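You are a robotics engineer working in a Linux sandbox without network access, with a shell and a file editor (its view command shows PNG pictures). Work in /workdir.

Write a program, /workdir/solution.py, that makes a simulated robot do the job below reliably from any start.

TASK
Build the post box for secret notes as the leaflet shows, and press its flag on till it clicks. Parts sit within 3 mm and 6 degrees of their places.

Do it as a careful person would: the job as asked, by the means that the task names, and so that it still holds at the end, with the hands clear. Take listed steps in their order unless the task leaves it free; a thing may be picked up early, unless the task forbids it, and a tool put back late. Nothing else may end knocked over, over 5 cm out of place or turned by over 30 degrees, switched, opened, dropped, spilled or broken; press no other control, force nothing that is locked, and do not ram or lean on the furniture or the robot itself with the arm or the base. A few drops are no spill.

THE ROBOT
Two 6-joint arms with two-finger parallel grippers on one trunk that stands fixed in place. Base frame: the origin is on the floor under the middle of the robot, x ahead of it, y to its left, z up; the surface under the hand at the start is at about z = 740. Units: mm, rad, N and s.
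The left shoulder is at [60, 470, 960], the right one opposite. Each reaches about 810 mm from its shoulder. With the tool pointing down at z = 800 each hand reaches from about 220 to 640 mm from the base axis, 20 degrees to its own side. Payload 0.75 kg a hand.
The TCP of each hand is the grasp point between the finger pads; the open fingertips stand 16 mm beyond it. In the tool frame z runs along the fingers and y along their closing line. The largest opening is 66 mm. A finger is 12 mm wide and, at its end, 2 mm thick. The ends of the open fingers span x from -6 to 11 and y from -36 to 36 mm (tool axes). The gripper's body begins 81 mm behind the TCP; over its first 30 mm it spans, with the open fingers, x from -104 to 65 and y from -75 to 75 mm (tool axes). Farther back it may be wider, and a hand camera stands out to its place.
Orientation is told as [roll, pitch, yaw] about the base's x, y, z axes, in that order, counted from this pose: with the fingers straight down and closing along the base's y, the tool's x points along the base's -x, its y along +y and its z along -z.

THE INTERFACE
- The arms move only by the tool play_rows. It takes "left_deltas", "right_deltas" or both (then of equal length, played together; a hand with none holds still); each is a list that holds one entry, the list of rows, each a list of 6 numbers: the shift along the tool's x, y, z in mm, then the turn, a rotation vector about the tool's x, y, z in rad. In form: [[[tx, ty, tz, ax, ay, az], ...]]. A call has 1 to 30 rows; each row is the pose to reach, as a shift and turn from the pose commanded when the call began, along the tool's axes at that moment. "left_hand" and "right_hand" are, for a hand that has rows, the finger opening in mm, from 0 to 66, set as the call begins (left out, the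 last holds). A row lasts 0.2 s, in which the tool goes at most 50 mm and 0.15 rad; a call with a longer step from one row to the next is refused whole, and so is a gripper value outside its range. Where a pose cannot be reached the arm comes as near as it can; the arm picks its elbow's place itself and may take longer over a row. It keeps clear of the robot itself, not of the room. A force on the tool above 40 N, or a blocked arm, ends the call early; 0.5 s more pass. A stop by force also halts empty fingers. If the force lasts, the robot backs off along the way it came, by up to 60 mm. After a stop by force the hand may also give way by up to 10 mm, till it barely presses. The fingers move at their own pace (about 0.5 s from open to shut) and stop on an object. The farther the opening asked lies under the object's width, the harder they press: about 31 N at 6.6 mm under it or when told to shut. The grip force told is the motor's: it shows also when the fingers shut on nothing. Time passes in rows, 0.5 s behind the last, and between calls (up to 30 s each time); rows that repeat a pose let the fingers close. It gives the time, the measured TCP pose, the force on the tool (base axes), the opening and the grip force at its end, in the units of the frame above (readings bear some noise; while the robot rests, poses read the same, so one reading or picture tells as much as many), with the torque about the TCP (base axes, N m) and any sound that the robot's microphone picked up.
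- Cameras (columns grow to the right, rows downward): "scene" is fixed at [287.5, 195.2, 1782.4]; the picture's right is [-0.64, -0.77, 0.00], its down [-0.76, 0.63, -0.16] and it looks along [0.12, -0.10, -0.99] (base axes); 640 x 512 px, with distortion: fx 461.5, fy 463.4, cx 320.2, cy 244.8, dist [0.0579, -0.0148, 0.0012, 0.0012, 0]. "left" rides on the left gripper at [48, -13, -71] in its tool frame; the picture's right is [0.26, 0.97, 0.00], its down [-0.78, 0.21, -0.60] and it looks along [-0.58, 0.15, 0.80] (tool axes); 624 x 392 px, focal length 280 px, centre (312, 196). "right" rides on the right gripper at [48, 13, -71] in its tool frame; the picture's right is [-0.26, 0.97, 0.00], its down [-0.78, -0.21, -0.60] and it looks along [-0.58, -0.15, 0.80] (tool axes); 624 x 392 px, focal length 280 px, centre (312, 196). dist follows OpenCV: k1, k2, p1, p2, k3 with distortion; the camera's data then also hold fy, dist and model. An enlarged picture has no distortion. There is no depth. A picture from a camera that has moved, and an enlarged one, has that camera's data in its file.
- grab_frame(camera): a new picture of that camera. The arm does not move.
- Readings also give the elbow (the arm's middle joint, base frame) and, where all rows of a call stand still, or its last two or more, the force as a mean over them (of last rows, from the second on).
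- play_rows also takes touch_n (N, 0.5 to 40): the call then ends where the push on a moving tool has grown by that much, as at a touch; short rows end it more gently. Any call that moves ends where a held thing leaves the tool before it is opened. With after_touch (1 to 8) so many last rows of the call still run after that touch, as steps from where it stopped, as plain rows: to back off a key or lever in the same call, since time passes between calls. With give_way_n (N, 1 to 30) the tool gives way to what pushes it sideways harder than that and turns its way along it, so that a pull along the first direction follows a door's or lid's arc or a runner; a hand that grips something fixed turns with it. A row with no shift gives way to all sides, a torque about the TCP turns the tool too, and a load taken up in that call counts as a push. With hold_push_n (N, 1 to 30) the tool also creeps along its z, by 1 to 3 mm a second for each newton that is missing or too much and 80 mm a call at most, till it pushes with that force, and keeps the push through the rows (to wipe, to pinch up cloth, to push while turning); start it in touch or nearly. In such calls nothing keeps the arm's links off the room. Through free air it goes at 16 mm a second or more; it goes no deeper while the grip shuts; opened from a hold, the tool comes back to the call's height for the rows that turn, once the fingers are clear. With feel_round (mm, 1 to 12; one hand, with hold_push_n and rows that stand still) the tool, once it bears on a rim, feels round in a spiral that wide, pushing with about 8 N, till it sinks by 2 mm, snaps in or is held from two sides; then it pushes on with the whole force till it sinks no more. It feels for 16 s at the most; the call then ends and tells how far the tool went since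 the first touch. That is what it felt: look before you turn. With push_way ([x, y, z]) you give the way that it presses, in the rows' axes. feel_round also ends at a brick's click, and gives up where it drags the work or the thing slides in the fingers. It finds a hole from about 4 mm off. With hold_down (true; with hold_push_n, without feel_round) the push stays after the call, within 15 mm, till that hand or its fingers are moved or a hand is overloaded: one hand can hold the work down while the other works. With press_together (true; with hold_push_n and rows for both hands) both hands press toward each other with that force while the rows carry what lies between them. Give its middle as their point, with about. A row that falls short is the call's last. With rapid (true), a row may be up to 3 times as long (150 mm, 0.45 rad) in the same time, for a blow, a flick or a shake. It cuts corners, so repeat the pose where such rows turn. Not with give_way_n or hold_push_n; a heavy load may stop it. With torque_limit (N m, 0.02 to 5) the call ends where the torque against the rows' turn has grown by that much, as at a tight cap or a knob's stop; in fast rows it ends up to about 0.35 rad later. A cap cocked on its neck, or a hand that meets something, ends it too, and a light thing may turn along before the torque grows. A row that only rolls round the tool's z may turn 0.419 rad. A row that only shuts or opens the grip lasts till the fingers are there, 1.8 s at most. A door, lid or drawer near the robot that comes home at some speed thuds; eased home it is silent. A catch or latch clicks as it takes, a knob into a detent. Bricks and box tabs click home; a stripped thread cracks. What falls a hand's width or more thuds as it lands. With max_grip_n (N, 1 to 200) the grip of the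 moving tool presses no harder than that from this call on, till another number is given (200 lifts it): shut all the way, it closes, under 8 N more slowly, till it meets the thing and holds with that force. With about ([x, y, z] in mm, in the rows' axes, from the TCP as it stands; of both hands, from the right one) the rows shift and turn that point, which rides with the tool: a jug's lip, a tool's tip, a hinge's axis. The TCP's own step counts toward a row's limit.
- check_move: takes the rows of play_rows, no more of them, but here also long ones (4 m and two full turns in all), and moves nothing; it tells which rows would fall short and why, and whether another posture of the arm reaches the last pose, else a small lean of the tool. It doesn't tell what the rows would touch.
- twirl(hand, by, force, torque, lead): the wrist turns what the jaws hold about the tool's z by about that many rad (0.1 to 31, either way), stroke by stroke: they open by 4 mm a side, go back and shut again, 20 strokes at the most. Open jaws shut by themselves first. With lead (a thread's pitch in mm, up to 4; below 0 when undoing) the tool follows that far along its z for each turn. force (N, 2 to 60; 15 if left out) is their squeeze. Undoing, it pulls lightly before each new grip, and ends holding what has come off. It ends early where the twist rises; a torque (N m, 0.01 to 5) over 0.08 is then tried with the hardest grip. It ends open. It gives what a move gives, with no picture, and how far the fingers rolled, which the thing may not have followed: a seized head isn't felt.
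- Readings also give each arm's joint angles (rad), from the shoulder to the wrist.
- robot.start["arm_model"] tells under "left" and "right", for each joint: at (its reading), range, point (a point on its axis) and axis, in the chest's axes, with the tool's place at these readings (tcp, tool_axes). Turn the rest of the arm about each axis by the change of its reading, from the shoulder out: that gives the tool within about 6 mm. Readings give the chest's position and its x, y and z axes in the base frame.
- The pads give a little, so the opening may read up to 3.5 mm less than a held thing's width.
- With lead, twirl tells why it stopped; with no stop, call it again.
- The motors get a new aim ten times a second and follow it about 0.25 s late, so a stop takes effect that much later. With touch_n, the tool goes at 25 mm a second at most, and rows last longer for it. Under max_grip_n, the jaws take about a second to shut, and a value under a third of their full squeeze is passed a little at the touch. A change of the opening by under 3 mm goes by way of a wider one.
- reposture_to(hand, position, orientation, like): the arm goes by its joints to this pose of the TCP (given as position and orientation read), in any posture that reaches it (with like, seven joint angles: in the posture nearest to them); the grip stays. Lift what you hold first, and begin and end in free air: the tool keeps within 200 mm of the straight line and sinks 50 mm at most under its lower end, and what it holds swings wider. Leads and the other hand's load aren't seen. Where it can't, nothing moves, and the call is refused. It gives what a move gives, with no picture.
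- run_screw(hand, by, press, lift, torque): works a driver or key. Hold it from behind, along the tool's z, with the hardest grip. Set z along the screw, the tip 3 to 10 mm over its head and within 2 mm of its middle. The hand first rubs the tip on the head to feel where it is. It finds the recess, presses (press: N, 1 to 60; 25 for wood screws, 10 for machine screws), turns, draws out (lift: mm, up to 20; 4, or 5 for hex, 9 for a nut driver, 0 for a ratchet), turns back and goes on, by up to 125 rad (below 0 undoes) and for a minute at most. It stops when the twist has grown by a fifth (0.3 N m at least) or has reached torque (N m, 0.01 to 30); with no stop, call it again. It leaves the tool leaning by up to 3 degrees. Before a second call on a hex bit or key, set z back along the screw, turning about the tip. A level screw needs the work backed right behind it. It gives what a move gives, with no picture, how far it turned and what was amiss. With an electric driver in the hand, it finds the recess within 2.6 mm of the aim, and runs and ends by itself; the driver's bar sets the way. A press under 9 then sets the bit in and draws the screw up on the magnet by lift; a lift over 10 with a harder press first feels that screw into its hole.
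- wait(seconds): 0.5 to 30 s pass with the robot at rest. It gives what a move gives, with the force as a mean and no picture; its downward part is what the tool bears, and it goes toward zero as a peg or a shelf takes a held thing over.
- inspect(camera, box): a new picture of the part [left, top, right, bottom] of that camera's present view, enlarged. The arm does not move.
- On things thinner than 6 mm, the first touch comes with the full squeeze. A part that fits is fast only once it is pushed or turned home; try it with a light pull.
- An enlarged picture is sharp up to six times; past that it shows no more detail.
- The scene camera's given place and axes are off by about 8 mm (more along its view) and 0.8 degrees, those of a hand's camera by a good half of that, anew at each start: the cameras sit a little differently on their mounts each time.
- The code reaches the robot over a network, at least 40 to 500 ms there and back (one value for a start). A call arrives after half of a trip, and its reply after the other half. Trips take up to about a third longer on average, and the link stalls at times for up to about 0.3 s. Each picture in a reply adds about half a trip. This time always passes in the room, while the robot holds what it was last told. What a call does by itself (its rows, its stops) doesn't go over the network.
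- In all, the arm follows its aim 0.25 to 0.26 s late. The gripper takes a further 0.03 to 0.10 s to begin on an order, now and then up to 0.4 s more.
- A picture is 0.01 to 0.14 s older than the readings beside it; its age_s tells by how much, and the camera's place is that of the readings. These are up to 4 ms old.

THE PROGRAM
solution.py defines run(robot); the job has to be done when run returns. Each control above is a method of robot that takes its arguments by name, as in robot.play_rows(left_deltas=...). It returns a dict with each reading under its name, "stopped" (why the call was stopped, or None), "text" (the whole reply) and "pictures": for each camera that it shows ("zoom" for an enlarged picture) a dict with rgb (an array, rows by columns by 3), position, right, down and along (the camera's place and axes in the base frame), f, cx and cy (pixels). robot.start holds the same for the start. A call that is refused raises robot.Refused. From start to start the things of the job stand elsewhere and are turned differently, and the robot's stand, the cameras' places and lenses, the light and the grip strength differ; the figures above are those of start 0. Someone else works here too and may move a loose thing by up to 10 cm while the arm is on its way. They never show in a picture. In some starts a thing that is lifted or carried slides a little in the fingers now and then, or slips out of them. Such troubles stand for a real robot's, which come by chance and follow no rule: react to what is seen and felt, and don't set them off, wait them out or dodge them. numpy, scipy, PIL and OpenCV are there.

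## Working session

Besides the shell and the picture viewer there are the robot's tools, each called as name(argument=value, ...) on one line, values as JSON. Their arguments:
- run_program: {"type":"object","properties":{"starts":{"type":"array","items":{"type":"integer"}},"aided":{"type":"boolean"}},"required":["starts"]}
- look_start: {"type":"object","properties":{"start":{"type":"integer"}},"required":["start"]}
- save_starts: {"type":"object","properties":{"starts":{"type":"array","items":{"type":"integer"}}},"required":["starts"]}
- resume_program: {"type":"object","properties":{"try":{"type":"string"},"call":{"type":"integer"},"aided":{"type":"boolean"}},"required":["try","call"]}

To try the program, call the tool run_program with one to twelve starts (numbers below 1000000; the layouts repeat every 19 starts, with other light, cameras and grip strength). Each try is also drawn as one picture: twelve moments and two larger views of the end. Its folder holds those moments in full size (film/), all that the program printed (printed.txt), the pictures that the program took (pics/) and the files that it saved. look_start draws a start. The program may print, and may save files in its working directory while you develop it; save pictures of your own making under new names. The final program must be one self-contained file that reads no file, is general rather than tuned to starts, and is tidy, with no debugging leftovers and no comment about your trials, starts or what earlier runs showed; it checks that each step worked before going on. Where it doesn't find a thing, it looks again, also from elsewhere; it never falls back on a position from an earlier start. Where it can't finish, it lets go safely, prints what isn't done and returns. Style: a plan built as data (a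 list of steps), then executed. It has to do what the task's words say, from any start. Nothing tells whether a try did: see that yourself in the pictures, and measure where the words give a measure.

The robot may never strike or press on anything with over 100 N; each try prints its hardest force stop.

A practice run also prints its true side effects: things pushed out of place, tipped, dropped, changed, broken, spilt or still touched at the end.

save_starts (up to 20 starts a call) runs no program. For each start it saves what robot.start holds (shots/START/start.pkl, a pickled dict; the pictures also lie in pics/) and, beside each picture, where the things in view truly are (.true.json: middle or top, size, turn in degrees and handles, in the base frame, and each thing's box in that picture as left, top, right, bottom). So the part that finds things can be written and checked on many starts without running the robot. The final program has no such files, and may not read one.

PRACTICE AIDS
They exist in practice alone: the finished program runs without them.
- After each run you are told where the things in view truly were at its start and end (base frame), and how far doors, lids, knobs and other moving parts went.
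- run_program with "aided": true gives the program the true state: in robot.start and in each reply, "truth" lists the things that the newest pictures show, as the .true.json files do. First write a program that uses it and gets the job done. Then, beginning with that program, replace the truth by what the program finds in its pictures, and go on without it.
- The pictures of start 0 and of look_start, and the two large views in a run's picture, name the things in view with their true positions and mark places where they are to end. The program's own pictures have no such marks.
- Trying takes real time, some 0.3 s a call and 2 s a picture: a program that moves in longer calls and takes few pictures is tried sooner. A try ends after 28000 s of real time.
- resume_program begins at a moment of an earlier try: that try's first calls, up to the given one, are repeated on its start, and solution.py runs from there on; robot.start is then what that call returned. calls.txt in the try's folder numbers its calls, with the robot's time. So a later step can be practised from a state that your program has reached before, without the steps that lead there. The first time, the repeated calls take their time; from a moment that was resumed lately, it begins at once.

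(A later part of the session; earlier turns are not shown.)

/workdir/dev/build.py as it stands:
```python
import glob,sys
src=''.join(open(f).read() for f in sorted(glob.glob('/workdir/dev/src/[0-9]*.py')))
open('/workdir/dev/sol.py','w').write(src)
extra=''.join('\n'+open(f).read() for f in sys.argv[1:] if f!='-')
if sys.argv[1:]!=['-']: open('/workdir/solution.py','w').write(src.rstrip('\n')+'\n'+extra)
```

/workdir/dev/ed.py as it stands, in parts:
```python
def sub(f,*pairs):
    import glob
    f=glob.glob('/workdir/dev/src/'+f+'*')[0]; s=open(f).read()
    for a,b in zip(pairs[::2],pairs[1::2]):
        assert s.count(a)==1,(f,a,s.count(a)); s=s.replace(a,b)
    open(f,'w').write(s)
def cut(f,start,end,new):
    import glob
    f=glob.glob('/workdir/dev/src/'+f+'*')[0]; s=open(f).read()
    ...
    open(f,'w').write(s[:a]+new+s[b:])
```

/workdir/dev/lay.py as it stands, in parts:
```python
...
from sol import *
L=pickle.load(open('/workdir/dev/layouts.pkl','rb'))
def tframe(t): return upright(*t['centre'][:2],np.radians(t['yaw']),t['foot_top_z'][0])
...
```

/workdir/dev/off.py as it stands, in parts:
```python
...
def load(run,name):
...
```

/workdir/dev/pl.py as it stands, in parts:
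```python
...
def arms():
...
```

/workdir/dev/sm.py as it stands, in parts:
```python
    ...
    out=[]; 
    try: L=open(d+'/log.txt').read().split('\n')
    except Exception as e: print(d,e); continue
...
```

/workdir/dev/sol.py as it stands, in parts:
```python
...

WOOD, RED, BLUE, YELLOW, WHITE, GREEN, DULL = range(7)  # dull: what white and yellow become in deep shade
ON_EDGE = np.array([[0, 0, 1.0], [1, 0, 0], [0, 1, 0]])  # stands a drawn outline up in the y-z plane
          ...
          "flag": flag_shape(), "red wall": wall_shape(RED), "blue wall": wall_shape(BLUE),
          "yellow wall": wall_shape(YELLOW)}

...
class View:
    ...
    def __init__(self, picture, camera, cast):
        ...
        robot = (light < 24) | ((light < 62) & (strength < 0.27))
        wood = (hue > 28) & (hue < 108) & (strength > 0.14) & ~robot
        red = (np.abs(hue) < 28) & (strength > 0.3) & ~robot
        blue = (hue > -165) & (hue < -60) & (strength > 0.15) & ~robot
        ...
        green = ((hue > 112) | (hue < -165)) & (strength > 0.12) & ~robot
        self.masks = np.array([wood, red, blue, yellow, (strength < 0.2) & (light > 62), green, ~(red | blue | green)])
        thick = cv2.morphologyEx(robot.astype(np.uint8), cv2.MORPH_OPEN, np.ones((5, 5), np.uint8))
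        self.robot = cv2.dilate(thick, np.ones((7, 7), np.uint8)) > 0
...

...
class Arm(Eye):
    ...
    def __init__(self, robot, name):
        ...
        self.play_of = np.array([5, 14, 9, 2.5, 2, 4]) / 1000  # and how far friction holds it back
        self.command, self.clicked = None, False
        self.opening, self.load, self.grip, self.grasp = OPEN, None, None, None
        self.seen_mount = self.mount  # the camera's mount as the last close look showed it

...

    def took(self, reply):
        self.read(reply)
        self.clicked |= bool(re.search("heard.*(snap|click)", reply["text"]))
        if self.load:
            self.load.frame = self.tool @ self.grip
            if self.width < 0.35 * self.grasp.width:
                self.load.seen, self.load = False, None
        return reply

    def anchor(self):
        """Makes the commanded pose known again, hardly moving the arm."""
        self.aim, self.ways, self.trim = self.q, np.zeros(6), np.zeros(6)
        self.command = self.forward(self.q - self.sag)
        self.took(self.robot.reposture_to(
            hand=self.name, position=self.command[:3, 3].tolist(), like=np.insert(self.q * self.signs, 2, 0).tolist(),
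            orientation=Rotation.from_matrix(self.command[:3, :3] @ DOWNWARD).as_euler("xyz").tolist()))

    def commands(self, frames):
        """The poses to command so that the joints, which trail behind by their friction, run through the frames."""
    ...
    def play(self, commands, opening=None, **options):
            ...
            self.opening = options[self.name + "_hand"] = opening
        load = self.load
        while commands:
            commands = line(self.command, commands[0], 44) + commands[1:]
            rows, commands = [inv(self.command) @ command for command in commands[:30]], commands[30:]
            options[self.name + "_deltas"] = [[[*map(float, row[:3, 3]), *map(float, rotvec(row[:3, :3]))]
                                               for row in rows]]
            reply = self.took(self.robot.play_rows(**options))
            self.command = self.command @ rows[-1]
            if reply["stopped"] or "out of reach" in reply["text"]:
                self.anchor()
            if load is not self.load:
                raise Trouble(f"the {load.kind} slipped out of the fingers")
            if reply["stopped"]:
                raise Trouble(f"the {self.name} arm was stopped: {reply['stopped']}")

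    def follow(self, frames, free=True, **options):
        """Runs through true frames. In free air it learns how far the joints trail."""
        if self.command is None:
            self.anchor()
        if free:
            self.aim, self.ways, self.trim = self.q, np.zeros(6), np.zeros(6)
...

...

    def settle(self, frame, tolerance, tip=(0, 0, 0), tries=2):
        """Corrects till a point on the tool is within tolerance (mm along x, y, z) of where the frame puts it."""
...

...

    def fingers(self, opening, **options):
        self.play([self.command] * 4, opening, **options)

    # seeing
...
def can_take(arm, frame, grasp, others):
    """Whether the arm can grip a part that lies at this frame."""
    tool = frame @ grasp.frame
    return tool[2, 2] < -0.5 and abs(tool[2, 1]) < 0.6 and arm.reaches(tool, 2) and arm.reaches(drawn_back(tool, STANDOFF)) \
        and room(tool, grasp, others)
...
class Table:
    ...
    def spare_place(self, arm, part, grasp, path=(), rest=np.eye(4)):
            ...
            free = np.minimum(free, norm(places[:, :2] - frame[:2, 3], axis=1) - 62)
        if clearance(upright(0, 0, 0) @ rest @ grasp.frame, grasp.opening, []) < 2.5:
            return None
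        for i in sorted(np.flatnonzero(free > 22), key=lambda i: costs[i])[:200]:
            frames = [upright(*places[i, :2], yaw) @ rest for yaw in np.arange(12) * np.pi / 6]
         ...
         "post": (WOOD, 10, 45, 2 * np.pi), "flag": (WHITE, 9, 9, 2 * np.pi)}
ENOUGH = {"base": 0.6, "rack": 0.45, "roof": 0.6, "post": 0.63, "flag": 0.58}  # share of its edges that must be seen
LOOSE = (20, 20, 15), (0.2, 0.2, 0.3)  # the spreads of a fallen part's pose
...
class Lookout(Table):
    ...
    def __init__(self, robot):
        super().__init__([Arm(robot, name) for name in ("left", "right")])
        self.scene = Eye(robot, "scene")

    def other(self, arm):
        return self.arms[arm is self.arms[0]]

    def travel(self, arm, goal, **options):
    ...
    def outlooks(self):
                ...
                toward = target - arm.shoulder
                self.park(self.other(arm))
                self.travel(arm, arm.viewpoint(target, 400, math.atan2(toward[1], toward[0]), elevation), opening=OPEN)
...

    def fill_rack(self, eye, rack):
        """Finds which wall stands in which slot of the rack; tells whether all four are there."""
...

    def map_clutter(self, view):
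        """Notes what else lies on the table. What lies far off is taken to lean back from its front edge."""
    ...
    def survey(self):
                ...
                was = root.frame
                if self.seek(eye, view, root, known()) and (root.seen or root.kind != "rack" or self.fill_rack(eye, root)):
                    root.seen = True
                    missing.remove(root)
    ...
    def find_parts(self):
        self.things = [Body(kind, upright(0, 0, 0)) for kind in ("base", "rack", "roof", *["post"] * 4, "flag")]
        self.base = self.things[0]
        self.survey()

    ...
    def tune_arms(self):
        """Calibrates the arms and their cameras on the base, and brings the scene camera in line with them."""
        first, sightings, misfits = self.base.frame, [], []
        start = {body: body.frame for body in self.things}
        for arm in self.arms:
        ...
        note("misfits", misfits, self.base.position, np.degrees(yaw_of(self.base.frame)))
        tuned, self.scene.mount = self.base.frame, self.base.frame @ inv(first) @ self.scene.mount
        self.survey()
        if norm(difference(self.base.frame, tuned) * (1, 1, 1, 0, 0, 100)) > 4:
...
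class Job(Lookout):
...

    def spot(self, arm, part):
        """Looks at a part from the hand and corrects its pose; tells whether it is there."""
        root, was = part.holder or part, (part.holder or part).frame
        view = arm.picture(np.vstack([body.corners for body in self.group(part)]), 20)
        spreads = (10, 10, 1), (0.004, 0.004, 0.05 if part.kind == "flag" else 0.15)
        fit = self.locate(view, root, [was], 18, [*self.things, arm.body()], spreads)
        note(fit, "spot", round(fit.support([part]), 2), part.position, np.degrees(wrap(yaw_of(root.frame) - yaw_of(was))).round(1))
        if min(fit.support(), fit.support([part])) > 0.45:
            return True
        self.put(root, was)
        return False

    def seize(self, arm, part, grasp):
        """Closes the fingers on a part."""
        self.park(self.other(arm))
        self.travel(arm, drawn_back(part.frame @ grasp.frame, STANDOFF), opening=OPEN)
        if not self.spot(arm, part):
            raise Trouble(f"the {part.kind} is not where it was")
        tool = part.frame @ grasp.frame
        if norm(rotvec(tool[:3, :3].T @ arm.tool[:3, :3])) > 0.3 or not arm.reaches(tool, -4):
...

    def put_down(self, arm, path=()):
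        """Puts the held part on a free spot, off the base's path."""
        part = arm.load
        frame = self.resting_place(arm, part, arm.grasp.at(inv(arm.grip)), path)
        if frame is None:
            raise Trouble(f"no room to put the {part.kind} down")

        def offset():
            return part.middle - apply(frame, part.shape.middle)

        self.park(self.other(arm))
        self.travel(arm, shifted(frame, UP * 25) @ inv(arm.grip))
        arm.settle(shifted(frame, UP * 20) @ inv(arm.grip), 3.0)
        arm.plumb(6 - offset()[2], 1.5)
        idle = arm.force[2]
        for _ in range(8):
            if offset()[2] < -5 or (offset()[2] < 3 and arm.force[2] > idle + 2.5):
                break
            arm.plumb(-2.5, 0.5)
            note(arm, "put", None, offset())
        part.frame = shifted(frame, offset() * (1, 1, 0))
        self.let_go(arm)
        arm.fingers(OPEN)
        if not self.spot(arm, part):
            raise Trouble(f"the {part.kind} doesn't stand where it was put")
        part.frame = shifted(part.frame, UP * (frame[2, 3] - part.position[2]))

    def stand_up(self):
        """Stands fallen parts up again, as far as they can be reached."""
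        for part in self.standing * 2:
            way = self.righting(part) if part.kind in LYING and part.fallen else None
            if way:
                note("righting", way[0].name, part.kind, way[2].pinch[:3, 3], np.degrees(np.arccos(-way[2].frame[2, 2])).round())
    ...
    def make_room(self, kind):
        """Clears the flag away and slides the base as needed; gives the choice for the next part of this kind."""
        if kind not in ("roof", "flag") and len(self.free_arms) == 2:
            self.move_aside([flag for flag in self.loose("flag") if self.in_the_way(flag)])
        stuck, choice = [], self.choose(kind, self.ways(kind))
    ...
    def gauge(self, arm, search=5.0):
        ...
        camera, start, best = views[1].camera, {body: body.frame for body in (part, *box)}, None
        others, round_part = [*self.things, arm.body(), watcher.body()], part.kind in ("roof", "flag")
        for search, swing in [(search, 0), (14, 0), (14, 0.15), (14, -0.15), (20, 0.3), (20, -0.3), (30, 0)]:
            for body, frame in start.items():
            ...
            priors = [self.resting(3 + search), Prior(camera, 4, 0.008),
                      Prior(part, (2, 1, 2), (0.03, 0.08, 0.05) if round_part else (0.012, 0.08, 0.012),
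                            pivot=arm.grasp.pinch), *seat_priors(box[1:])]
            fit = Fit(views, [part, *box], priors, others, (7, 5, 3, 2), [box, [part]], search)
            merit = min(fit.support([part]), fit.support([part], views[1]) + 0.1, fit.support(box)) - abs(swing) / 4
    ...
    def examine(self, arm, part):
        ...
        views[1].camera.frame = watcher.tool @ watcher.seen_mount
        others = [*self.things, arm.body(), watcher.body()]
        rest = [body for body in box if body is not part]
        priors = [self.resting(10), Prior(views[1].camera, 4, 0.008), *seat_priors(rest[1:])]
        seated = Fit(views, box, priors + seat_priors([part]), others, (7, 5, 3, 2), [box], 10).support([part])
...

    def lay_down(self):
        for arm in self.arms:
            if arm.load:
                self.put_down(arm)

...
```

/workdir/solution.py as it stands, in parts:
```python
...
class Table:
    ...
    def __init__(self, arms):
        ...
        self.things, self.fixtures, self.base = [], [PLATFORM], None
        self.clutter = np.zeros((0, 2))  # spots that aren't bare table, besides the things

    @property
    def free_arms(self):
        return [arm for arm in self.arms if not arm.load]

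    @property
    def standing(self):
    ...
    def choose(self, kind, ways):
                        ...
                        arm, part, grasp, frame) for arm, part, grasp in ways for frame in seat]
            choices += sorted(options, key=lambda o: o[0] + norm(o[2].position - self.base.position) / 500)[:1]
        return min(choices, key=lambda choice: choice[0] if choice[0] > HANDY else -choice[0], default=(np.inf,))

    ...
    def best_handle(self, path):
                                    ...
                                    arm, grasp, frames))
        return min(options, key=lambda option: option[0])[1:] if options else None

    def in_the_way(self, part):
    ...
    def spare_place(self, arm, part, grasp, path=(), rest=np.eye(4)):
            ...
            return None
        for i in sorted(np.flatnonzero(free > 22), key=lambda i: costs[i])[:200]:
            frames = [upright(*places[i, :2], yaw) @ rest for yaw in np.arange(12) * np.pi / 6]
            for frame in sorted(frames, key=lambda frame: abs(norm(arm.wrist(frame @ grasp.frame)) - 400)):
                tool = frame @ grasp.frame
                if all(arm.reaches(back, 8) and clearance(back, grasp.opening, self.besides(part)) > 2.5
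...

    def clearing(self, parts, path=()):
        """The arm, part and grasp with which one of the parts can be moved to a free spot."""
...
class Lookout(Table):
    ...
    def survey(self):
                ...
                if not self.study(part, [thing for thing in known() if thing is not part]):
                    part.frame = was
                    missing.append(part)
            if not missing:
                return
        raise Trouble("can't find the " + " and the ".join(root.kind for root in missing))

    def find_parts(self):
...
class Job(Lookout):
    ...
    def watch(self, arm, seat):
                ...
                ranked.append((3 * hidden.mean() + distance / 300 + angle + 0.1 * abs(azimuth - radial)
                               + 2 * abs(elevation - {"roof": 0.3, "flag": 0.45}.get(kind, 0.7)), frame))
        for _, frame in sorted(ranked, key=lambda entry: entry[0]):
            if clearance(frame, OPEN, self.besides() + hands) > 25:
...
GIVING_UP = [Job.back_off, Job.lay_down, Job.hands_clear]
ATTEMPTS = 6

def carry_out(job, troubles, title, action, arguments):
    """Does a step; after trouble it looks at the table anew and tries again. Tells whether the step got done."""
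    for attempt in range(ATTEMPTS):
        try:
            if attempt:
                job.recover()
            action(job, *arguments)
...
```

View /workdir/dev/m0.png

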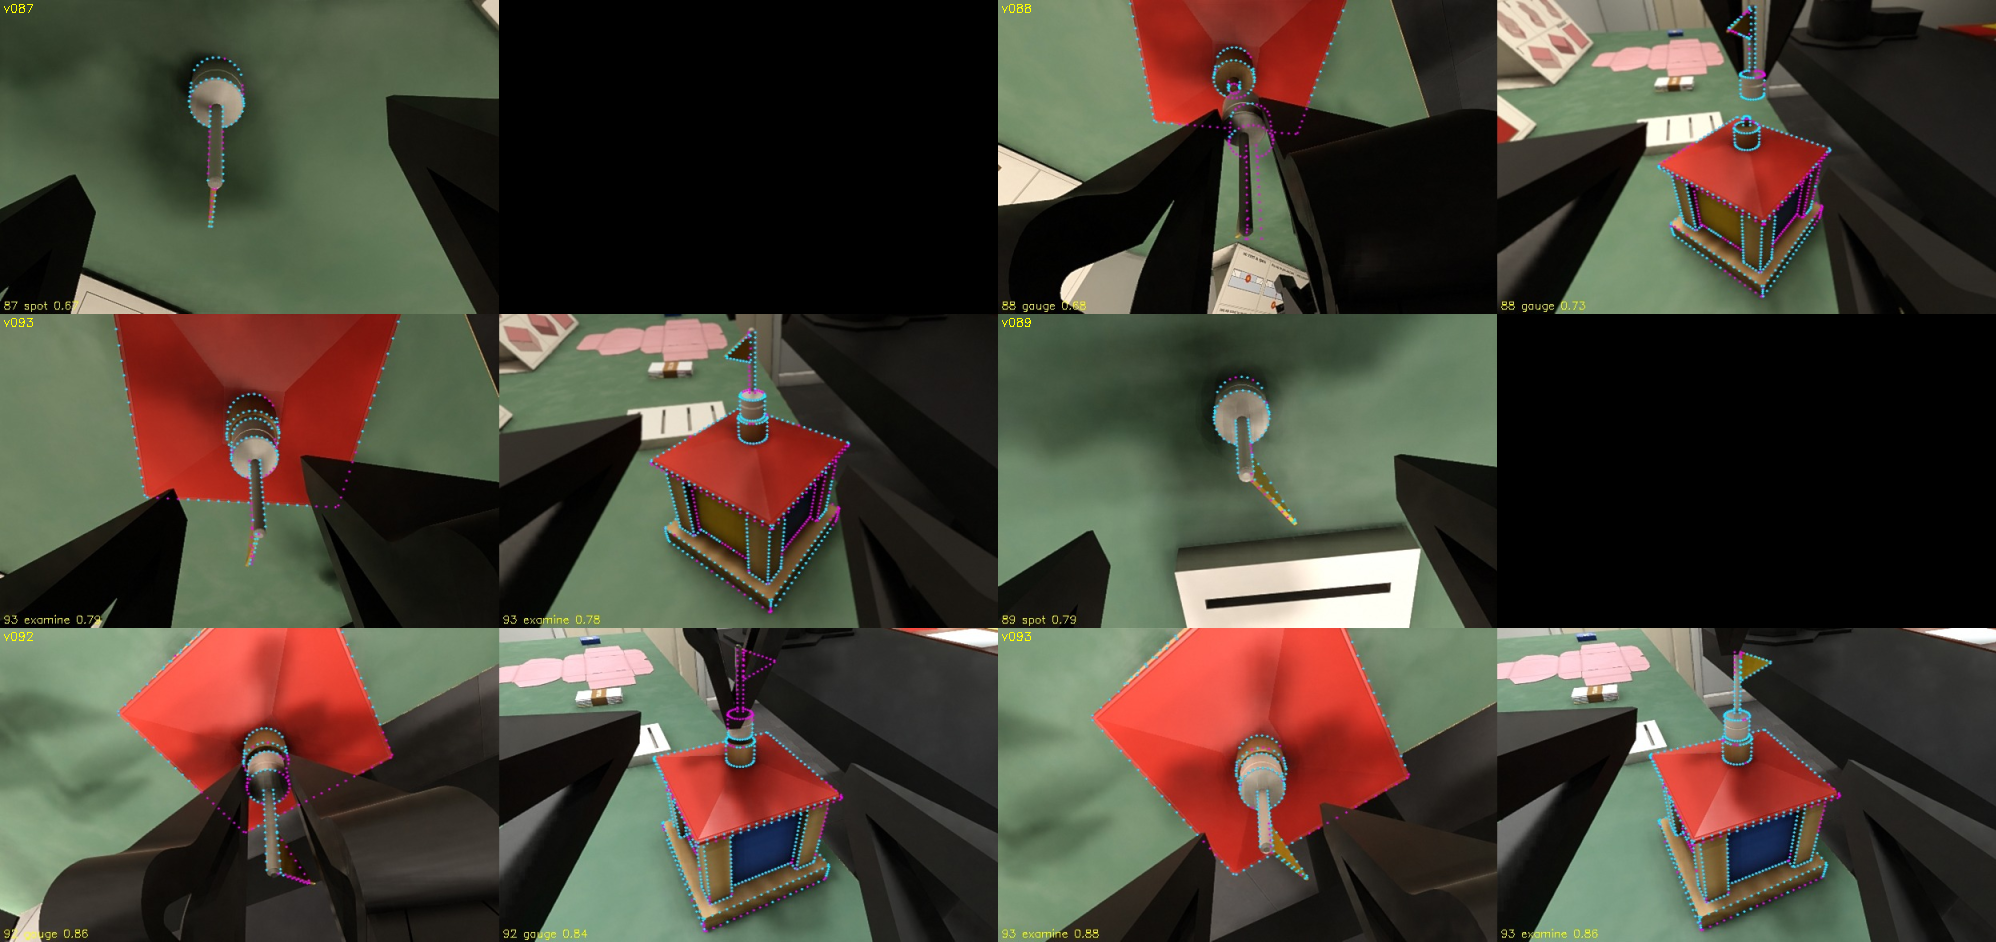

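```bash
cd /workdir; cat > /tmp/t7.py <<'E'
exec(open('/workdir/dev/off.py').read())
import glob,io,contextlib
L=pickle.load(open('/workdir/dev/layouts.pkl','rb'))
errs=[]
for d in sorted(glob.glob('/workdir/runs/03[67]_*')):
    run=os.path.basename(d); st=int(run.split('start')[1])
    ls=[l for l in open(d+'/log.txt')]
    tr=[t for t in L[st%19] if t['name']=='flag']; tb=[t for t in L[st%19] if t['name']=='post box base']
    if not tr: continue
    for f in sorted(glob.glob(d+'/st/*_spot.pkl')):
        try: J,a,k=load(run,os.path.basename(f)[:-4])
        except Exception as e: print(run,'load',repr(e)[:50]); break
        if a[1].kind=='flag':
            y0=np.degrees(yaw_of(a[1].frame))
            with contextlib.redirect_stdout(io.StringIO()): ok=J.spot(*a)
            y=np.degrees(yaw_of(a[1].frame)); e=(y-tr[0]['yaw']+180)%360-180; errs.append(e)
            print(run,ok,'before %.1f after %.1f'%((y0-tr[0]['yaw']+180)%360-180,e),a[1].position[:2],tr[0]['centre'][:2]); break
print(np.std(errs),np.mean(errs))
E
python /tmp/t7.py
```

```text
036_start113 True before 0.5 after 0.8 [477.41 127.95] [487.0, 128.0]
036_start115 True before -0.2 after -1.8 [603.15  81.85] [619.0, 79.0]
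036_start117 True before 0.6 after 0.8 [ 300.73 -121.61] [286.0, -116.0]
036_start119 True before -0.8 after -1.0 [ 411.6  -141.61] [414.0, -132.0]
036_start120 True before 0.3 after -0.1 [303.58 -59.08] [297.0, -68.0]
036_start122 True before 0.4 after 0.3 [ 298.34 -271.57] [310.0, -266.0]
036_start124 True before 0.2 after 0.7 [410.44  66.17] [421.0, 68.0]
036_start125 True before 0.5 after 0.3 [ 320.06 -227.76] [308.0, -229.0]
036_start129 True before 1.3 after 0.4 [ 636.97 -203.54] [636.0, -194.0]
037_start121 True before 0.1 after 0.7 [ 546.42 -156.43] [548.0, -160.0]
037_start126 True before -0.7 after -0.5 [524.29  31.67] [526.0, 39.0]
037_start127 True before -0.1 after -0.6 [ 569.43 -284.72] [568.0, -289.0]
037_start130 True before 0.1 after -0.1 [572.96 114.21] [572.0, 120.0]
037_start131 True before -0.8 after -0.7 [401.4  -60.01] [410.0, -54.0]
037_start133 True before -0.5 after -0.7 [307.74  -8.51] [313.0, -1.0]
037_start134 True before -0.1 after -0.2 [604.48  80.66] [619.0, 79.0]
037_start135 True before -0.5 after 0.1 [571.79  24.56] [580.0, 35.0]
037_start136 True before 0.5 after 0.7 [ 300.03 -121.06] [286.0, -116.0]
037_start137 True before -3.2 after 0.3 [520.63   7.3 ] [528.0, 17.0]
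037_start138 True before -0.7 after -0.7 [ 412.4  -141.16] [414.0, -132.0]
037_start139 True before 0.8 after 0.4 [303.74 -59.13] [297.0, -68.0]
0.689701593280971 -0.034649431134433986
```

```bash
cd /workdir/dev; rm -rf src_037; cp -r src src_037; python - <<'E'
from ed import *
import re,glob
# --- walls of unknown colour from the start
sub('20',"WOOD, RED, BLUE, YELLOW, WHITE, GREEN, DULL = range(7)  # dull: what white and yellow become in deep shade",
"# Dull is what white and yellow become in deep shade; painted is red, blue or yellow.\nWOOD, RED, BLUE, YELLOW, WHITE, GREEN, DULL, PAINTED = range(8)",
'''          "yellow wall": wall_shape(YELLOW)}''','''          "yellow wall": wall_shape(YELLOW), "wall": wall_shape(PAINTED)}''')
sub('30','''        wood = (hue > 28) & (hue < 108) & (strength > 0.14) & ~robot
''','''        glare = smooth[..., :2].min(2) > 243
        wood = ((hue > 28) & (hue < 108) & (strength > 0.14) & ~robot) | glare
''','''        self.masks = np.array([wood, red, blue, yellow, (strength < 0.2) & (light > 62), green, ~(red | blue | green)])
''','''        white = (strength < 0.2) & (light > 62)
        self.masks = np.array([wood, red, blue, yellow, white, green, ~(red | blue | green), red | blue | yellow])
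''')
cut('70','    def fill_rack(self, eye, rack):','    def map_clutter','''    def name_walls(self, eye, rack):
        """Finds which wall stands in which slot of the rack; tells whether all four are there."""
        self.put(rack, upright(*rack.position[:2], wrap(yaw_of(rack.frame), np.pi)))
        walls, kinds = self.group(rack)[1:], []
        view = eye.picture(np.vstack([body.corners for body in (rack, *walls)]), 15)
        for wall in walls:
            points = apply(wall.frame, grid((0,), np.arange(-28, 29, 4), (55, 62, 68, 72, 74)))
            spots = view.index(view.project(points))
            kinds.append(max(WALLS, key=lambda kind: view.masks[SHAPES[kind].colour][spots].mean()))
        note("walls", kinds)
        if sorted(kinds) != sorted([*WALLS, "blue wall"]):
            return False
        for wall, kind in zip(walls, kinds):
            wall.kind, wall.shape = kind, SHAPES[kind]
        return True

''')
sub('70','''                if self.seek(eye, view, root, known()) and (root.seen or root.kind != "rack" or self.fill_rack(eye, root)):
''','''                unnamed = any(part.kind == "wall" for part in self.group(root))
                if self.seek(eye, view, root, known()) and (not unnamed or self.name_walls(eye, root)):
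''','''        self.base = self.things[0]
''','''        self.base, rack = self.things[:2]
        for seat in RACK_SEATS:
            self.things.append(Body("wall", rack.frame @ seat))
            self.things[-1].holder, self.things[-1].seat = rack, seat
''','"rack": 0.45,','"rack": 0.5,',
# --- scene camera alignment
'''        first, sightings, misfits = self.base.frame, [], []
''','''        found, sightings, misfits = self.base.frame, [], []
        self.clear_the_view()
        in_scene = self.sight(self.scene, self.base, [found], 30, self.besides(self.base, *self.fixtures)) > 0.4
        first = self.base.frame = self.base.frame if in_scene else found
''','''        tuned, self.scene.mount = self.base.frame, self.base.frame @ inv(first) @ self.scene.mount
''','''        tuned = self.base.frame
        if in_scene:
            self.scene.mount = tuned @ inv(first) @ self.scene.mount
''','''        self.scene = Eye(robot, "scene")

    def other(self, arm):
        return self.arms[arm is self.arms[0]]
''','''        self.arms[0].partner, self.arms[1].partner = self.arms[::-1]
        self.scene = Eye(robot, "scene")
''')
for f in glob.glob('src/[78]*'):
    s=open(f).read().replace('self.other(arm)','arm.partner'); open(f,'w').write(s)
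# --- both arms take in every reply
sub('40','''        self.command, self.clicked = None, False
''','''        self.partner, self.command, self.clicked = None, None, False
''')
cut('40','    def took(self, reply):','    def anchor','''    def took(self, reply):
        """Takes in a reply, for both arms."""
        self.clicked |= bool(re.search("heard.*(snap|click)", reply["text"]))
        trouble = reply["stopped"]
        for arm in (self, self.partner):
            arm.read(reply)
            if reply["stopped"] or "out of reach" in reply["text"]:
                arm.command = None
            if arm.load:
                arm.load.frame = arm.tool @ arm.grip
                if arm.width < 0.35 * arm.grasp.width:
                    trouble = f"the {arm.load.kind} slipped out of the fingers"
                    arm.load.seen, arm.load = False, None
        if trouble:
            raise Trouble(trouble)

''')
sub('40','''        """Makes the commanded pose known again, hardly moving the arm."""
''','''        """Makes the commanded pose known, if it isn't, hardly moving the arm."""
        if self.command is not None:
            return
''','''        load = self.load
        while commands:
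''','''        while commands:
            self.anchor()
''','''            reply = self.took(self.robot.play_rows(**options))
            self.command = self.command @ rows[-1]
            if reply["stopped"] or "out of reach" in reply["text"]:
                self.anchor()
            if load is not self.load:
                raise Trouble(f"the {load.kind} slipped out of the fingers")
            if reply["stopped"]:
                raise Trouble(f"the {self.name} arm was stopped: {reply['stopped']}")
''','''            reply = self.robot.play_rows(**options)
            self.command = self.command @ rows[-1]
            self.took(reply)
''','''        if self.command is None:
            self.anchor()
        if free:''','''        self.anchor()
        if free:''','''        self.play([self.command] * 4, opening, **options)
''','''        self.anchor()
        self.play([self.command] * 4, opening)
''','def fingers(self, opening, **options):','def fingers(self, opening):',
'''        self.command = self.forward(self.q - self.sag)
        self.took(self.robot.reposture_to(
            hand=self.name, position=self.command[:3, 3].tolist(), like=np.insert(self.q * self.signs, 2, 0).tolist(),
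            orientation=Rotation.from_matrix(self.command[:3, :3] @ DOWNWARD).as_euler("xyz").tolist()))
''','''        command = self.forward(self.q - self.sag)
        self.took(self.robot.reposture_to(
            hand=self.name, position=command[:3, 3].tolist(), like=np.insert(self.q * self.signs, 2, 0).tolist(),
            orientation=Rotation.from_matrix(command[:3, :3] @ DOWNWARD).as_euler("xyz").tolist()))
        self.command = command
''')
# --- put down
sub('60','''        if clearance(upright(0, 0, 0) @ rest @ grasp.frame, grasp.opening, []) < 2.5:
            return None
''','''        lift = max(2.6 - clearance(upright(0, 0, 0) @ rest @ grasp.frame, grasp.opening, []), 0)
        if lift > (6 if arm.load else 0):
            return None
''','''                tool = frame @ grasp.frame
                if all(arm.reaches(back, 8)''','''                tool = shifted(frame @ grasp.frame, UP * lift)
                if all(arm.reaches(back, 8)''')
E
grep -n "options" src/40* src/70* src/80*; grep -rh "out of reach" ../runs/03*/log.txt | head -3
```

```text
src/40_arm.py:118:    def play(self, commands, opening=None, **options):
src/40_arm.py:121:            self.opening = options[self.name + "_hand"] = opening
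src/40_arm.py:126:            options[self.name + "_deltas"] = [[[*map(float, row[:3, 3]), *map(float, rotvec(row[:3, :3]))]
src/40_arm.py:128:            reply = self.robot.play_rows(**options)
src/40_arm.py:132:    def follow(self, frames, free=True, **options):
src/40_arm.py:138:        self.play(self.commands(frames), **options)
src/40_arm.py:144:    def move(self, frame, step=25.0, **options):
src/40_arm.py:145:        self.follow(line(self.tool, frame, step), **options)
src/40_arm.py:154:    def plumb(self, rise, step, **options):
src/40_arm.py:157:        self.follow(line(aim, shifted(aim, UP * rise), step), False, **options)
src/70_survey.py:68:    def travel(self, arm, goal, **options):
src/70_survey.py:70:        arm.follow(arm.route(goal, floor), **options)
   call 167 play_rows right hand out of reach, approached as far as the arm can: row 1 (row 1: the arm can't take that pose from this posture; short by 0.0 mm and 0.052 rad) []
   call 14 play_rows left hand out of reach, approached as far as the arm can: row 20 (row 20: the arm would meet the robot's body; short by 5.0 mm and 0.122 rad) []
```

```bash
cd /workdir/dev; python - <<'E'
from ed import *
cut('40','    def took(self, reply):','    def anchor','''    def took(self, reply):
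        """Takes in a reply, for both arms."""
        self.clicked |= bool(re.search("heard.*(snap|click)", reply["text"]))
        lost = None
        for arm in (self, self.partner):
            arm.read(reply)
            if reply["stopped"] or "out of reach" in reply["text"]:
                arm.command = None
            if arm.load:
                arm.load.frame = arm.tool @ arm.grip
                if arm.width < 0.35 * arm.grasp.width:
                    lost, arm.load.seen, arm.load = arm.load, False, None
        if lost:
            raise Trouble(f"the {lost.kind} slipped out of the fingers")

''')
cut('40','    def play(self, commands','    def settle','''    def play(self, commands, opening=None):
        """Plays commanded poses."""
        options = {}
        if opening is not None:
            self.opening = options[self.name + "_hand"] = opening
        while commands:
            self.anchor()
            commands = line(self.command, commands[0], 44) + commands[1:]
            rows, commands = [inv(self.command) @ command for command in commands[:30]], commands[30:]
            options[self.name + "_deltas"] = [[[*map(float, row[:3, 3]), *map(float, rotvec(row[:3, :3]))]
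                                               for row in rows]]
            reply = self.robot.play_rows(**options)
            self.command = self.command @ rows[-1]
            self.took(reply)
            if reply["stopped"]:
                raise Trouble(reply["stopped"])

    def follow(self, frames, free=True, opening=None):
        """Runs through true frames. In free air it learns how far the joints trail."""
        self.anchor()
        if free:
            self.aim, self.ways, self.trim = self.q, np.zeros(6), np.zeros(6)
        before = self.q
        self.play(self.commands(frames), opening)
        if free:
            error = np.clip(self.q - self.aim, -0.015, 0.015)
            self.sag = self.sag + error * np.where(np.abs(self.q - before) > 0.1, 0.5, 0.25)
            self.play_of = np.clip(self.play_of - 0.15 * error * self.ways, 0, 0.025)

    def move(self, frame, step=25.0, opening=None):
        self.follow(line(self.tool, frame, step), opening=opening)

''')
sub('40','def plumb(self, rise, step, **options):','def plumb(self, rise, step):','step), False, **options)','step), free=False)')
sub('70','def travel(self, arm, goal, **options):','def travel(self, arm, goal, opening=None):','floor), **options)','floor), opening=opening)')
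# spot: more guesses, and a second look from farther back
cut('80','    def spot(self, arm, part):','    def seize','''    def spot(self, arm, part):
        """Looks at a part from the hand, if need be again from farther back, and corrects its pose.
        Tells whether it is there."""
        root, was = part.holder or part, (part.holder or part).frame
        spreads = (10, 10, 1), (0.004, 0.004, 0.05 if part.kind == "flag" else 0.15)
        guesses = [nudged(was, np.array([x, y, 0, 0, 0, yaw]))
                   for x, y, yaw in grid((0, -12, 12), (0, -12, 12), (0, -0.05, 0.05))]
        for back in (0, 70):
            if back:
                arm.move(arm.raised(drawn_back(arm.tool, back), TABLE))
            view = arm.picture(np.vstack([body.corners for body in self.group(part)]), 25)
            fit = self.locate(view, root, guesses, 10, [*self.things, arm.body()], spreads)
            note(fit, "spot", round(fit.support([part]), 2), part.position, np.degrees(wrap(yaw_of(root.frame) - yaw_of(was))).round(1))
            if min(fit.support(), fit.support([part])) > 0.5:
                return True
            self.put(root, was)
        return False

''')
cut('80','    def put_down(self, arm, path=()):','    def stand_up','''    def put_down(self, arm, path=()):
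        """Puts the held part on a free spot, off the base's path."""
        part, grasp = arm.load, arm.grasp.at(inv(arm.grip))
        frame = self.resting_place(arm, part, grasp, path)
        if frame is None:
            hanging = pose(rotation=DOWNWARD) @ arm.grip
            rest = shifted(hanging, -UP * apply(hanging, part.shape.points)[:, 2].min())
            frame = self.spare_place(arm, part, grasp, (), rest)
        if frame is None:
            raise Trouble(f"no room to put the {part.kind} down")

        def offset():
            return part.middle - apply(frame, part.shape.middle)

        self.park(arm.partner)
        self.travel(arm, shifted(frame, UP * 28) @ inv(arm.grip))
        arm.settle(shifted(frame, UP * 23) @ inv(arm.grip), 3.0)
        arm.plumb(12 - offset()[2], 1.5)
        idle = arm.force[2]
        for _ in range(12):
            if offset()[2] < -6 or arm.force[2] > idle + (2.5 if offset()[2] < 3 else 6):
                break
            arm.plumb(-2.5, 0.5)
            note(arm, "put", None, offset())
        part.frame = shifted(frame, offset() * (1, 1, 0))
        self.let_go(arm)
        arm.fingers(OPEN)
        if not self.spot(arm, part):
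            raise Trouble(f"the {part.kind} doesn't stand where it was put")
        part.frame = shifted(part.frame, UP * (frame[2, 3] - part.position[2]))

''')
sub('80','''        if kind not in ("roof", "flag") and len(self.free_arms) == 2:
''','''        self.lay_down(kind)
        if kind not in ("roof", "flag") and len(self.free_arms) == 2:
''','''    def lay_down(self):
        for arm in self.arms:
            if arm.load:
''','''    def lay_down(self, kept=None):
        """Puts down what the hands hold, but for a part of the kept kind."""
        for arm in self.arms:
            if arm.load and arm.load.kind != kept:
''','''        others, round_part = [*self.things, arm.body(), watcher.body()], part.kind in ("roof", "flag")
''','''        others = [*self.things, arm.body(), watcher.body()]
        twists = {"roof": (0.03, 0.08, 0.05), "flag": (0.008, 0.08, 0.008)}.get(part.kind, (0.012, 0.08, 0.012))
''','''                      Prior(part, (2, 1, 2), (0.03, 0.08, 0.05) if round_part else (0.012, 0.08, 0.012),
                            pivot=arm.grasp.pinch), *seat_priors(box[1:])]
''','''                      Prior(part, (2, 1, 2), twists, pivot=arm.grasp.pinch), *seat_priors(box[1:])]
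''')
E
python build.py -; cat /tmp/t2.py
```

```text
exec(open('/workdir/dev/off.py').read())
def quiet(*w): pass
import multiprocessing as mp
def one(f):
    run,n=f.split('/')[-3],f.split('/')[-1][:4]
    J,a,k=load(run,n+'_spot'); arm,part=a; was=(part.holder or part).frame
    got=[]; globals()['note']=lambda *w: got.append(w)
    ok=J.spot(*a); w=got[0]
    return '%s %s %-11s %s sup %.2f %.2f d %s yaw %.1f'%(run[9:],n,part.kind,ok,w[0].support(),w[2],(part.holder or part).position-was[:3,3],w[4])
fs=sorted(glob.glob('/workdir/runs/'+sys.argv[1]+'*/st/*_spot.pkl'))
with mp.Pool(2) as P:
    for r in P.map(one,fs):
        if len(sys.argv)<3 or re.search(sys.argv[2],r): print(r)
```

```bash
cd /workdir; cat > /tmp/t2.py <<'E'
exec(open('/workdir/dev/off.py').read())
import multiprocessing as mp,time
def one(f):
    run,n=f.split('/')[-3],f.split('/')[-1][:4]
    try: J,a,k=load(run,n+'_spot')
    except Exception as e: return None
    arm,part=a; was=(part.holder or part).frame
    got=[]; globals()['note']=lambda *w: got.append(w)
    def no(*a,**k): raise KeyError
    arm.move=no; t=time.time()
    try: ok=J.spot(*a)
    except KeyError: ok=False
    w=got[0]
    old=[l for l in open('/workdir/runs/'+run+'/log.txt') if ' spot ' in l and int(l.split()[0])==int(n)+1][0]
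    m=re.search(r'spot (\S+) (\S+) \[(.*)\]',old); op=np.array(m[3].split(),float)
    return (min(w[0].support(),w[2]),min(float(m[1]),float(m[2])),norm(w[3]-op),'%s %s %-11s %s sup %.2f %.2f old %s %s d %s yaw %.1f t %.1f'%(run,n,part.kind,ok,w[0].support(),w[2],m[1],m[2],w[3]-op,w[4],time.time()-t))
fs=sorted(glob.glob('/workdir/runs/'+sys.argv[1]+'*/st/*_spot.pkl'))
with mp.Pool(2) as P: R=[r for r in P.map(one,fs) if r]
print(len(R),'mean new',np.mean([r[0] for r in R]),'old',np.mean([r[1] for r in R]))
for r in R:
    if r[0]<.62 or r[0]<r[1]-.07 or r[2]>1.2: print(r[3])
E
time python /tmp/t2.py "03[67]"
```

```text
334 mean new 0.8343697628802204 old 0.8260179640718562
036_start119 0258 post        True sup 0.90 0.90 old 0.88 0.88 d [ 0.77  0.56 -0.79] yaw 1.4 t 0.5
036_start126 0442 post        False sup 0.11 0.11 old 0.06 0.06 d [ 4.55 -3.43 -0.04] yaw -9.1 t 0.8
036_start126 0489 post        False sup 0.05 0.05 old 0.03 0.03 d [ 0.   -0.51 -0.01] yaw -2.2 t 0.8
036_start129 0293 yellow wall True sup 0.83 0.69 old 0.93 0.88 d [ 0.45 -0.47 -0.12] yaw -0.2 t 1.8
037_start136 0390 base        True sup 0.86 0.76 old 0.53 0.23 d [ 2.02 -0.81 -1.08] yaw -3.7 t 1.7
037_start137 0349 yellow wall True sup 0.93 0.85 old 0.50 0.41 d [-0.51 -8.35 -0.45] yaw 2.4 t 1.5
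037_start137 0358 yellow wall True sup 0.94 0.84 old 0.53 0.35 d [ 0.31 -7.99 -0.99] yaw 2.2 t 1.6
037_start137 0367 yellow wall True sup 0.94 0.91 old 0.56 0.43 d [ 0.02 -5.87 -0.21] yaw 2.2 t 1.6
037_start137 0377 yellow wall True sup 0.93 0.83 old 0.53 0.38 d [ 0.09 -6.41 -0.52] yaw 2.2 t 1.6
037_start137 0387 yellow wall True sup 0.93 0.84 old 0.52 0.34 d [ 0.12 -7.75 -0.83] yaw 2.2 t 1.5
real	2m16.109s
user	4m10.799s
sys	0m14.765s
```

```bash
cd /workdir/dev; python - <<'E'
from ed import *
sub('60','''        self.clutter = np.zeros((0, 2))  # spots that aren't bare table, besides the things
''','''        self.clutter = np.zeros((0, 2))  # spots that aren't bare table, besides the things
        self.setbacks, self.dice = 0, np.random.default_rng(0)

    def whim(self):
        """A little to add to a cost, so that a new try after a setback goes another way."""
        return self.dice.uniform(0, 0.5 * self.setbacks)
''','''            choices += sorted(options, key=lambda o: o[0] + norm(o[2].position - self.base.position) / 500)[:1]
''','''            options.sort(key=lambda o: o[0] + norm(o[2].position - self.base.position) / 500 + self.whim())
            choices += options[:1]
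''','''        return min(options, key=lambda option: option[0])[1:] if options else None
''','''        return min(options, key=lambda option: option[0] + self.whim())[1:] if options else None
''','''            for frame in sorted(frames, key=lambda frame: abs(norm(arm.wrist(frame @ grasp.frame)) - 400)):
''','''            for frame in sorted(frames, key=awkwardness):
''','''        for i in sorted(np.flatnonzero(free > 22)''','''
        def awkwardness(frame):
            pointing_away = frame[:2, 2] @ (frame[:2, 3] - arm.shoulder[:2])
            return abs(norm(arm.wrist(frame @ grasp.frame)) - 400) + pointing_away

        for i in sorted(np.flatnonzero(free > 22)''')
cut('60','    def clearing(self',None,'''    def easiest(self, part):
        """The best few arms and grasps with which a part can be picked up."""
        def cost(arm, grasp):
            return grasp.cost + strain(norm(arm.wrist(part.frame @ grasp.frame))) + self.whim()

        return sorted(takings(self.free_arms, part, self.besides(part)), key=lambda way: cost(*way))[:20]

    def clearing(self, parts, path=()):
        """The arm, part and grasp with which one of the parts can be moved to a free spot."""
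        ways = ((arm, part, grasp) for part in parts for arm, grasp in self.easiest(part))
        return next((way for way in ways if self.spare_place(*way, path) is not None), None)

    def righting(self, part):
        """The arm, part and grasp with which a fallen part can be stood up, or at least laid on a free spot."""
        for _ in range(2):
            for place, (arm, grasp) in itertools.product((self.spare_place, self.resting_place), self.easiest(part)):
                if place(arm, part, grasp) is not None:
                    return arm, part, grasp
            if part.kind == "post":
                part.frame = part.frame @ END_FOR_END
        return None
''')
sub('70','''                    part.frame = was
                    missing.append(part)
''','''                    part.frame = was
                    missing.append(part)
                elif part.kind == "post":
                    part.frame = min(part.frame, part.frame @ END_FOR_END, key=lambda foot: norm((foot - was)[:2, 3]))
                    note("foot", was[:3, 3], part.position, apply(part.frame, UP * 90))
''')
sub('80','''get(kind, 0.7)), frame))
        for _, frame in sorted(ranked, key=lambda entry: entry[0]):''','''get(kind, 0.7)), frame))
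        for _, frame in sorted(ranked, key=lambda entry: entry[0] + self.whim()):''')
sub('90','''    for attempt in range(ATTEMPTS):
        try:
            if attempt:
''','''    for job.setbacks in range(ATTEMPTS):
        try:
            if job.setbacks:
''','ATTEMPTS = 6','ATTEMPTS = 8')
E
cat > drop.py <<'E'
# development harness: lets go of parts in the air on purpose, to exercise the recovery
DROP_KINDS=('post','flag','roof'); STOP_AFTER=None
_play=Arm.play; _pick=Job.pick; SCHED={}; DROPPED=set(); RNG=[None]
def pick(J,arm,part,grasp):
    if RNG[0] is None: RNG[0]=np.random.default_rng(int(abs(J.arms[0].robot.start['pictures']['scene']['position'][0])*100))
    SCHED.pop(arm,None); _pick(J,arm,part,grasp)
    if part.kind in DROP_KINDS and id(part) not in DROPPED: DROPPED.add(id(part)); SCHED[arm]=RNG[0].uniform(0.02,1.15)
def play(arm,commands,opening=None):
    if arm.load and arm in SCHED:
        n=max(int(SCHED.pop(arm)*len(commands)),1); _play(arm,commands[:n],opening)
        print('DROP',arm.load.kind,arm.load.position,n,len(commands))
        rest=commands[n:]+[commands[-1]]*6
        _play(arm,rest[:2],int(arm.width+7)); _play(arm,[rest[2]]*5,0); _play(arm,[rest[2]]*5,0)
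        raise Trouble('harness: it did not drop')
    _play(arm,commands,opening)
Arm.play=play; Job.pick=pick
E
cat > drop_posts.py <<'E'
del PLAN[6:-1]
E
python build.py dbg.py dv.py drop.py drop_posts.py; python -c "exec(open('/workdir/solution.py').read())" && echo ok; cat sm.py
```

```text
ok
import sys,re,glob
for d in sys.argv[1:]:
  for d in sorted(glob.glob('/workdir/runs/'+d+'*')):
    out=[]; 
    try: L=open(d+'/log.txt').read().split('\n')
    except Exception as e: print(d,e); continue
    for l in L:
        l=re.sub(' +',' ',l).replace('[ ','[')
        m=re.match(r' ?\d+ \d+ build (\w)\w+ (\w+)( wall)? ([\d.]+)',l)
        if m: out.append('\n  %s:%s(%s)'%(m[1],m[2],m[4]))
        elif ' tried ' in l: out.append('t')
        elif ' pressed ' in l: out.append('p')
        elif ' slid ' in l: out.append('SLID')
        elif ' put ' in l and out[-1:]!=['PUT']: out.append('PUT')
        elif 'gauge' in l:
            m=re.search(r'part \[(.*?)\] box \[(.*?)\] \((.*?)\)',l)
            if m and m[3] not in('0, 5.0','0, 12'): out.append('g(%s|%s|%s)'%(m[1],m[2],m[3]))
        elif re.match('[a-zA-Z]',l) or 'NOT SEATED' in l or 'STOPPED' in l or 'heard' in l or 'Trouble' in l or 'Error' in l or 'trouble' in l or 'Refused' in l: out.append('<'+l.strip()[:110]+'>')
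    print(d.split('/')[-1],' '.join(out).replace('\n ',' |'))
```

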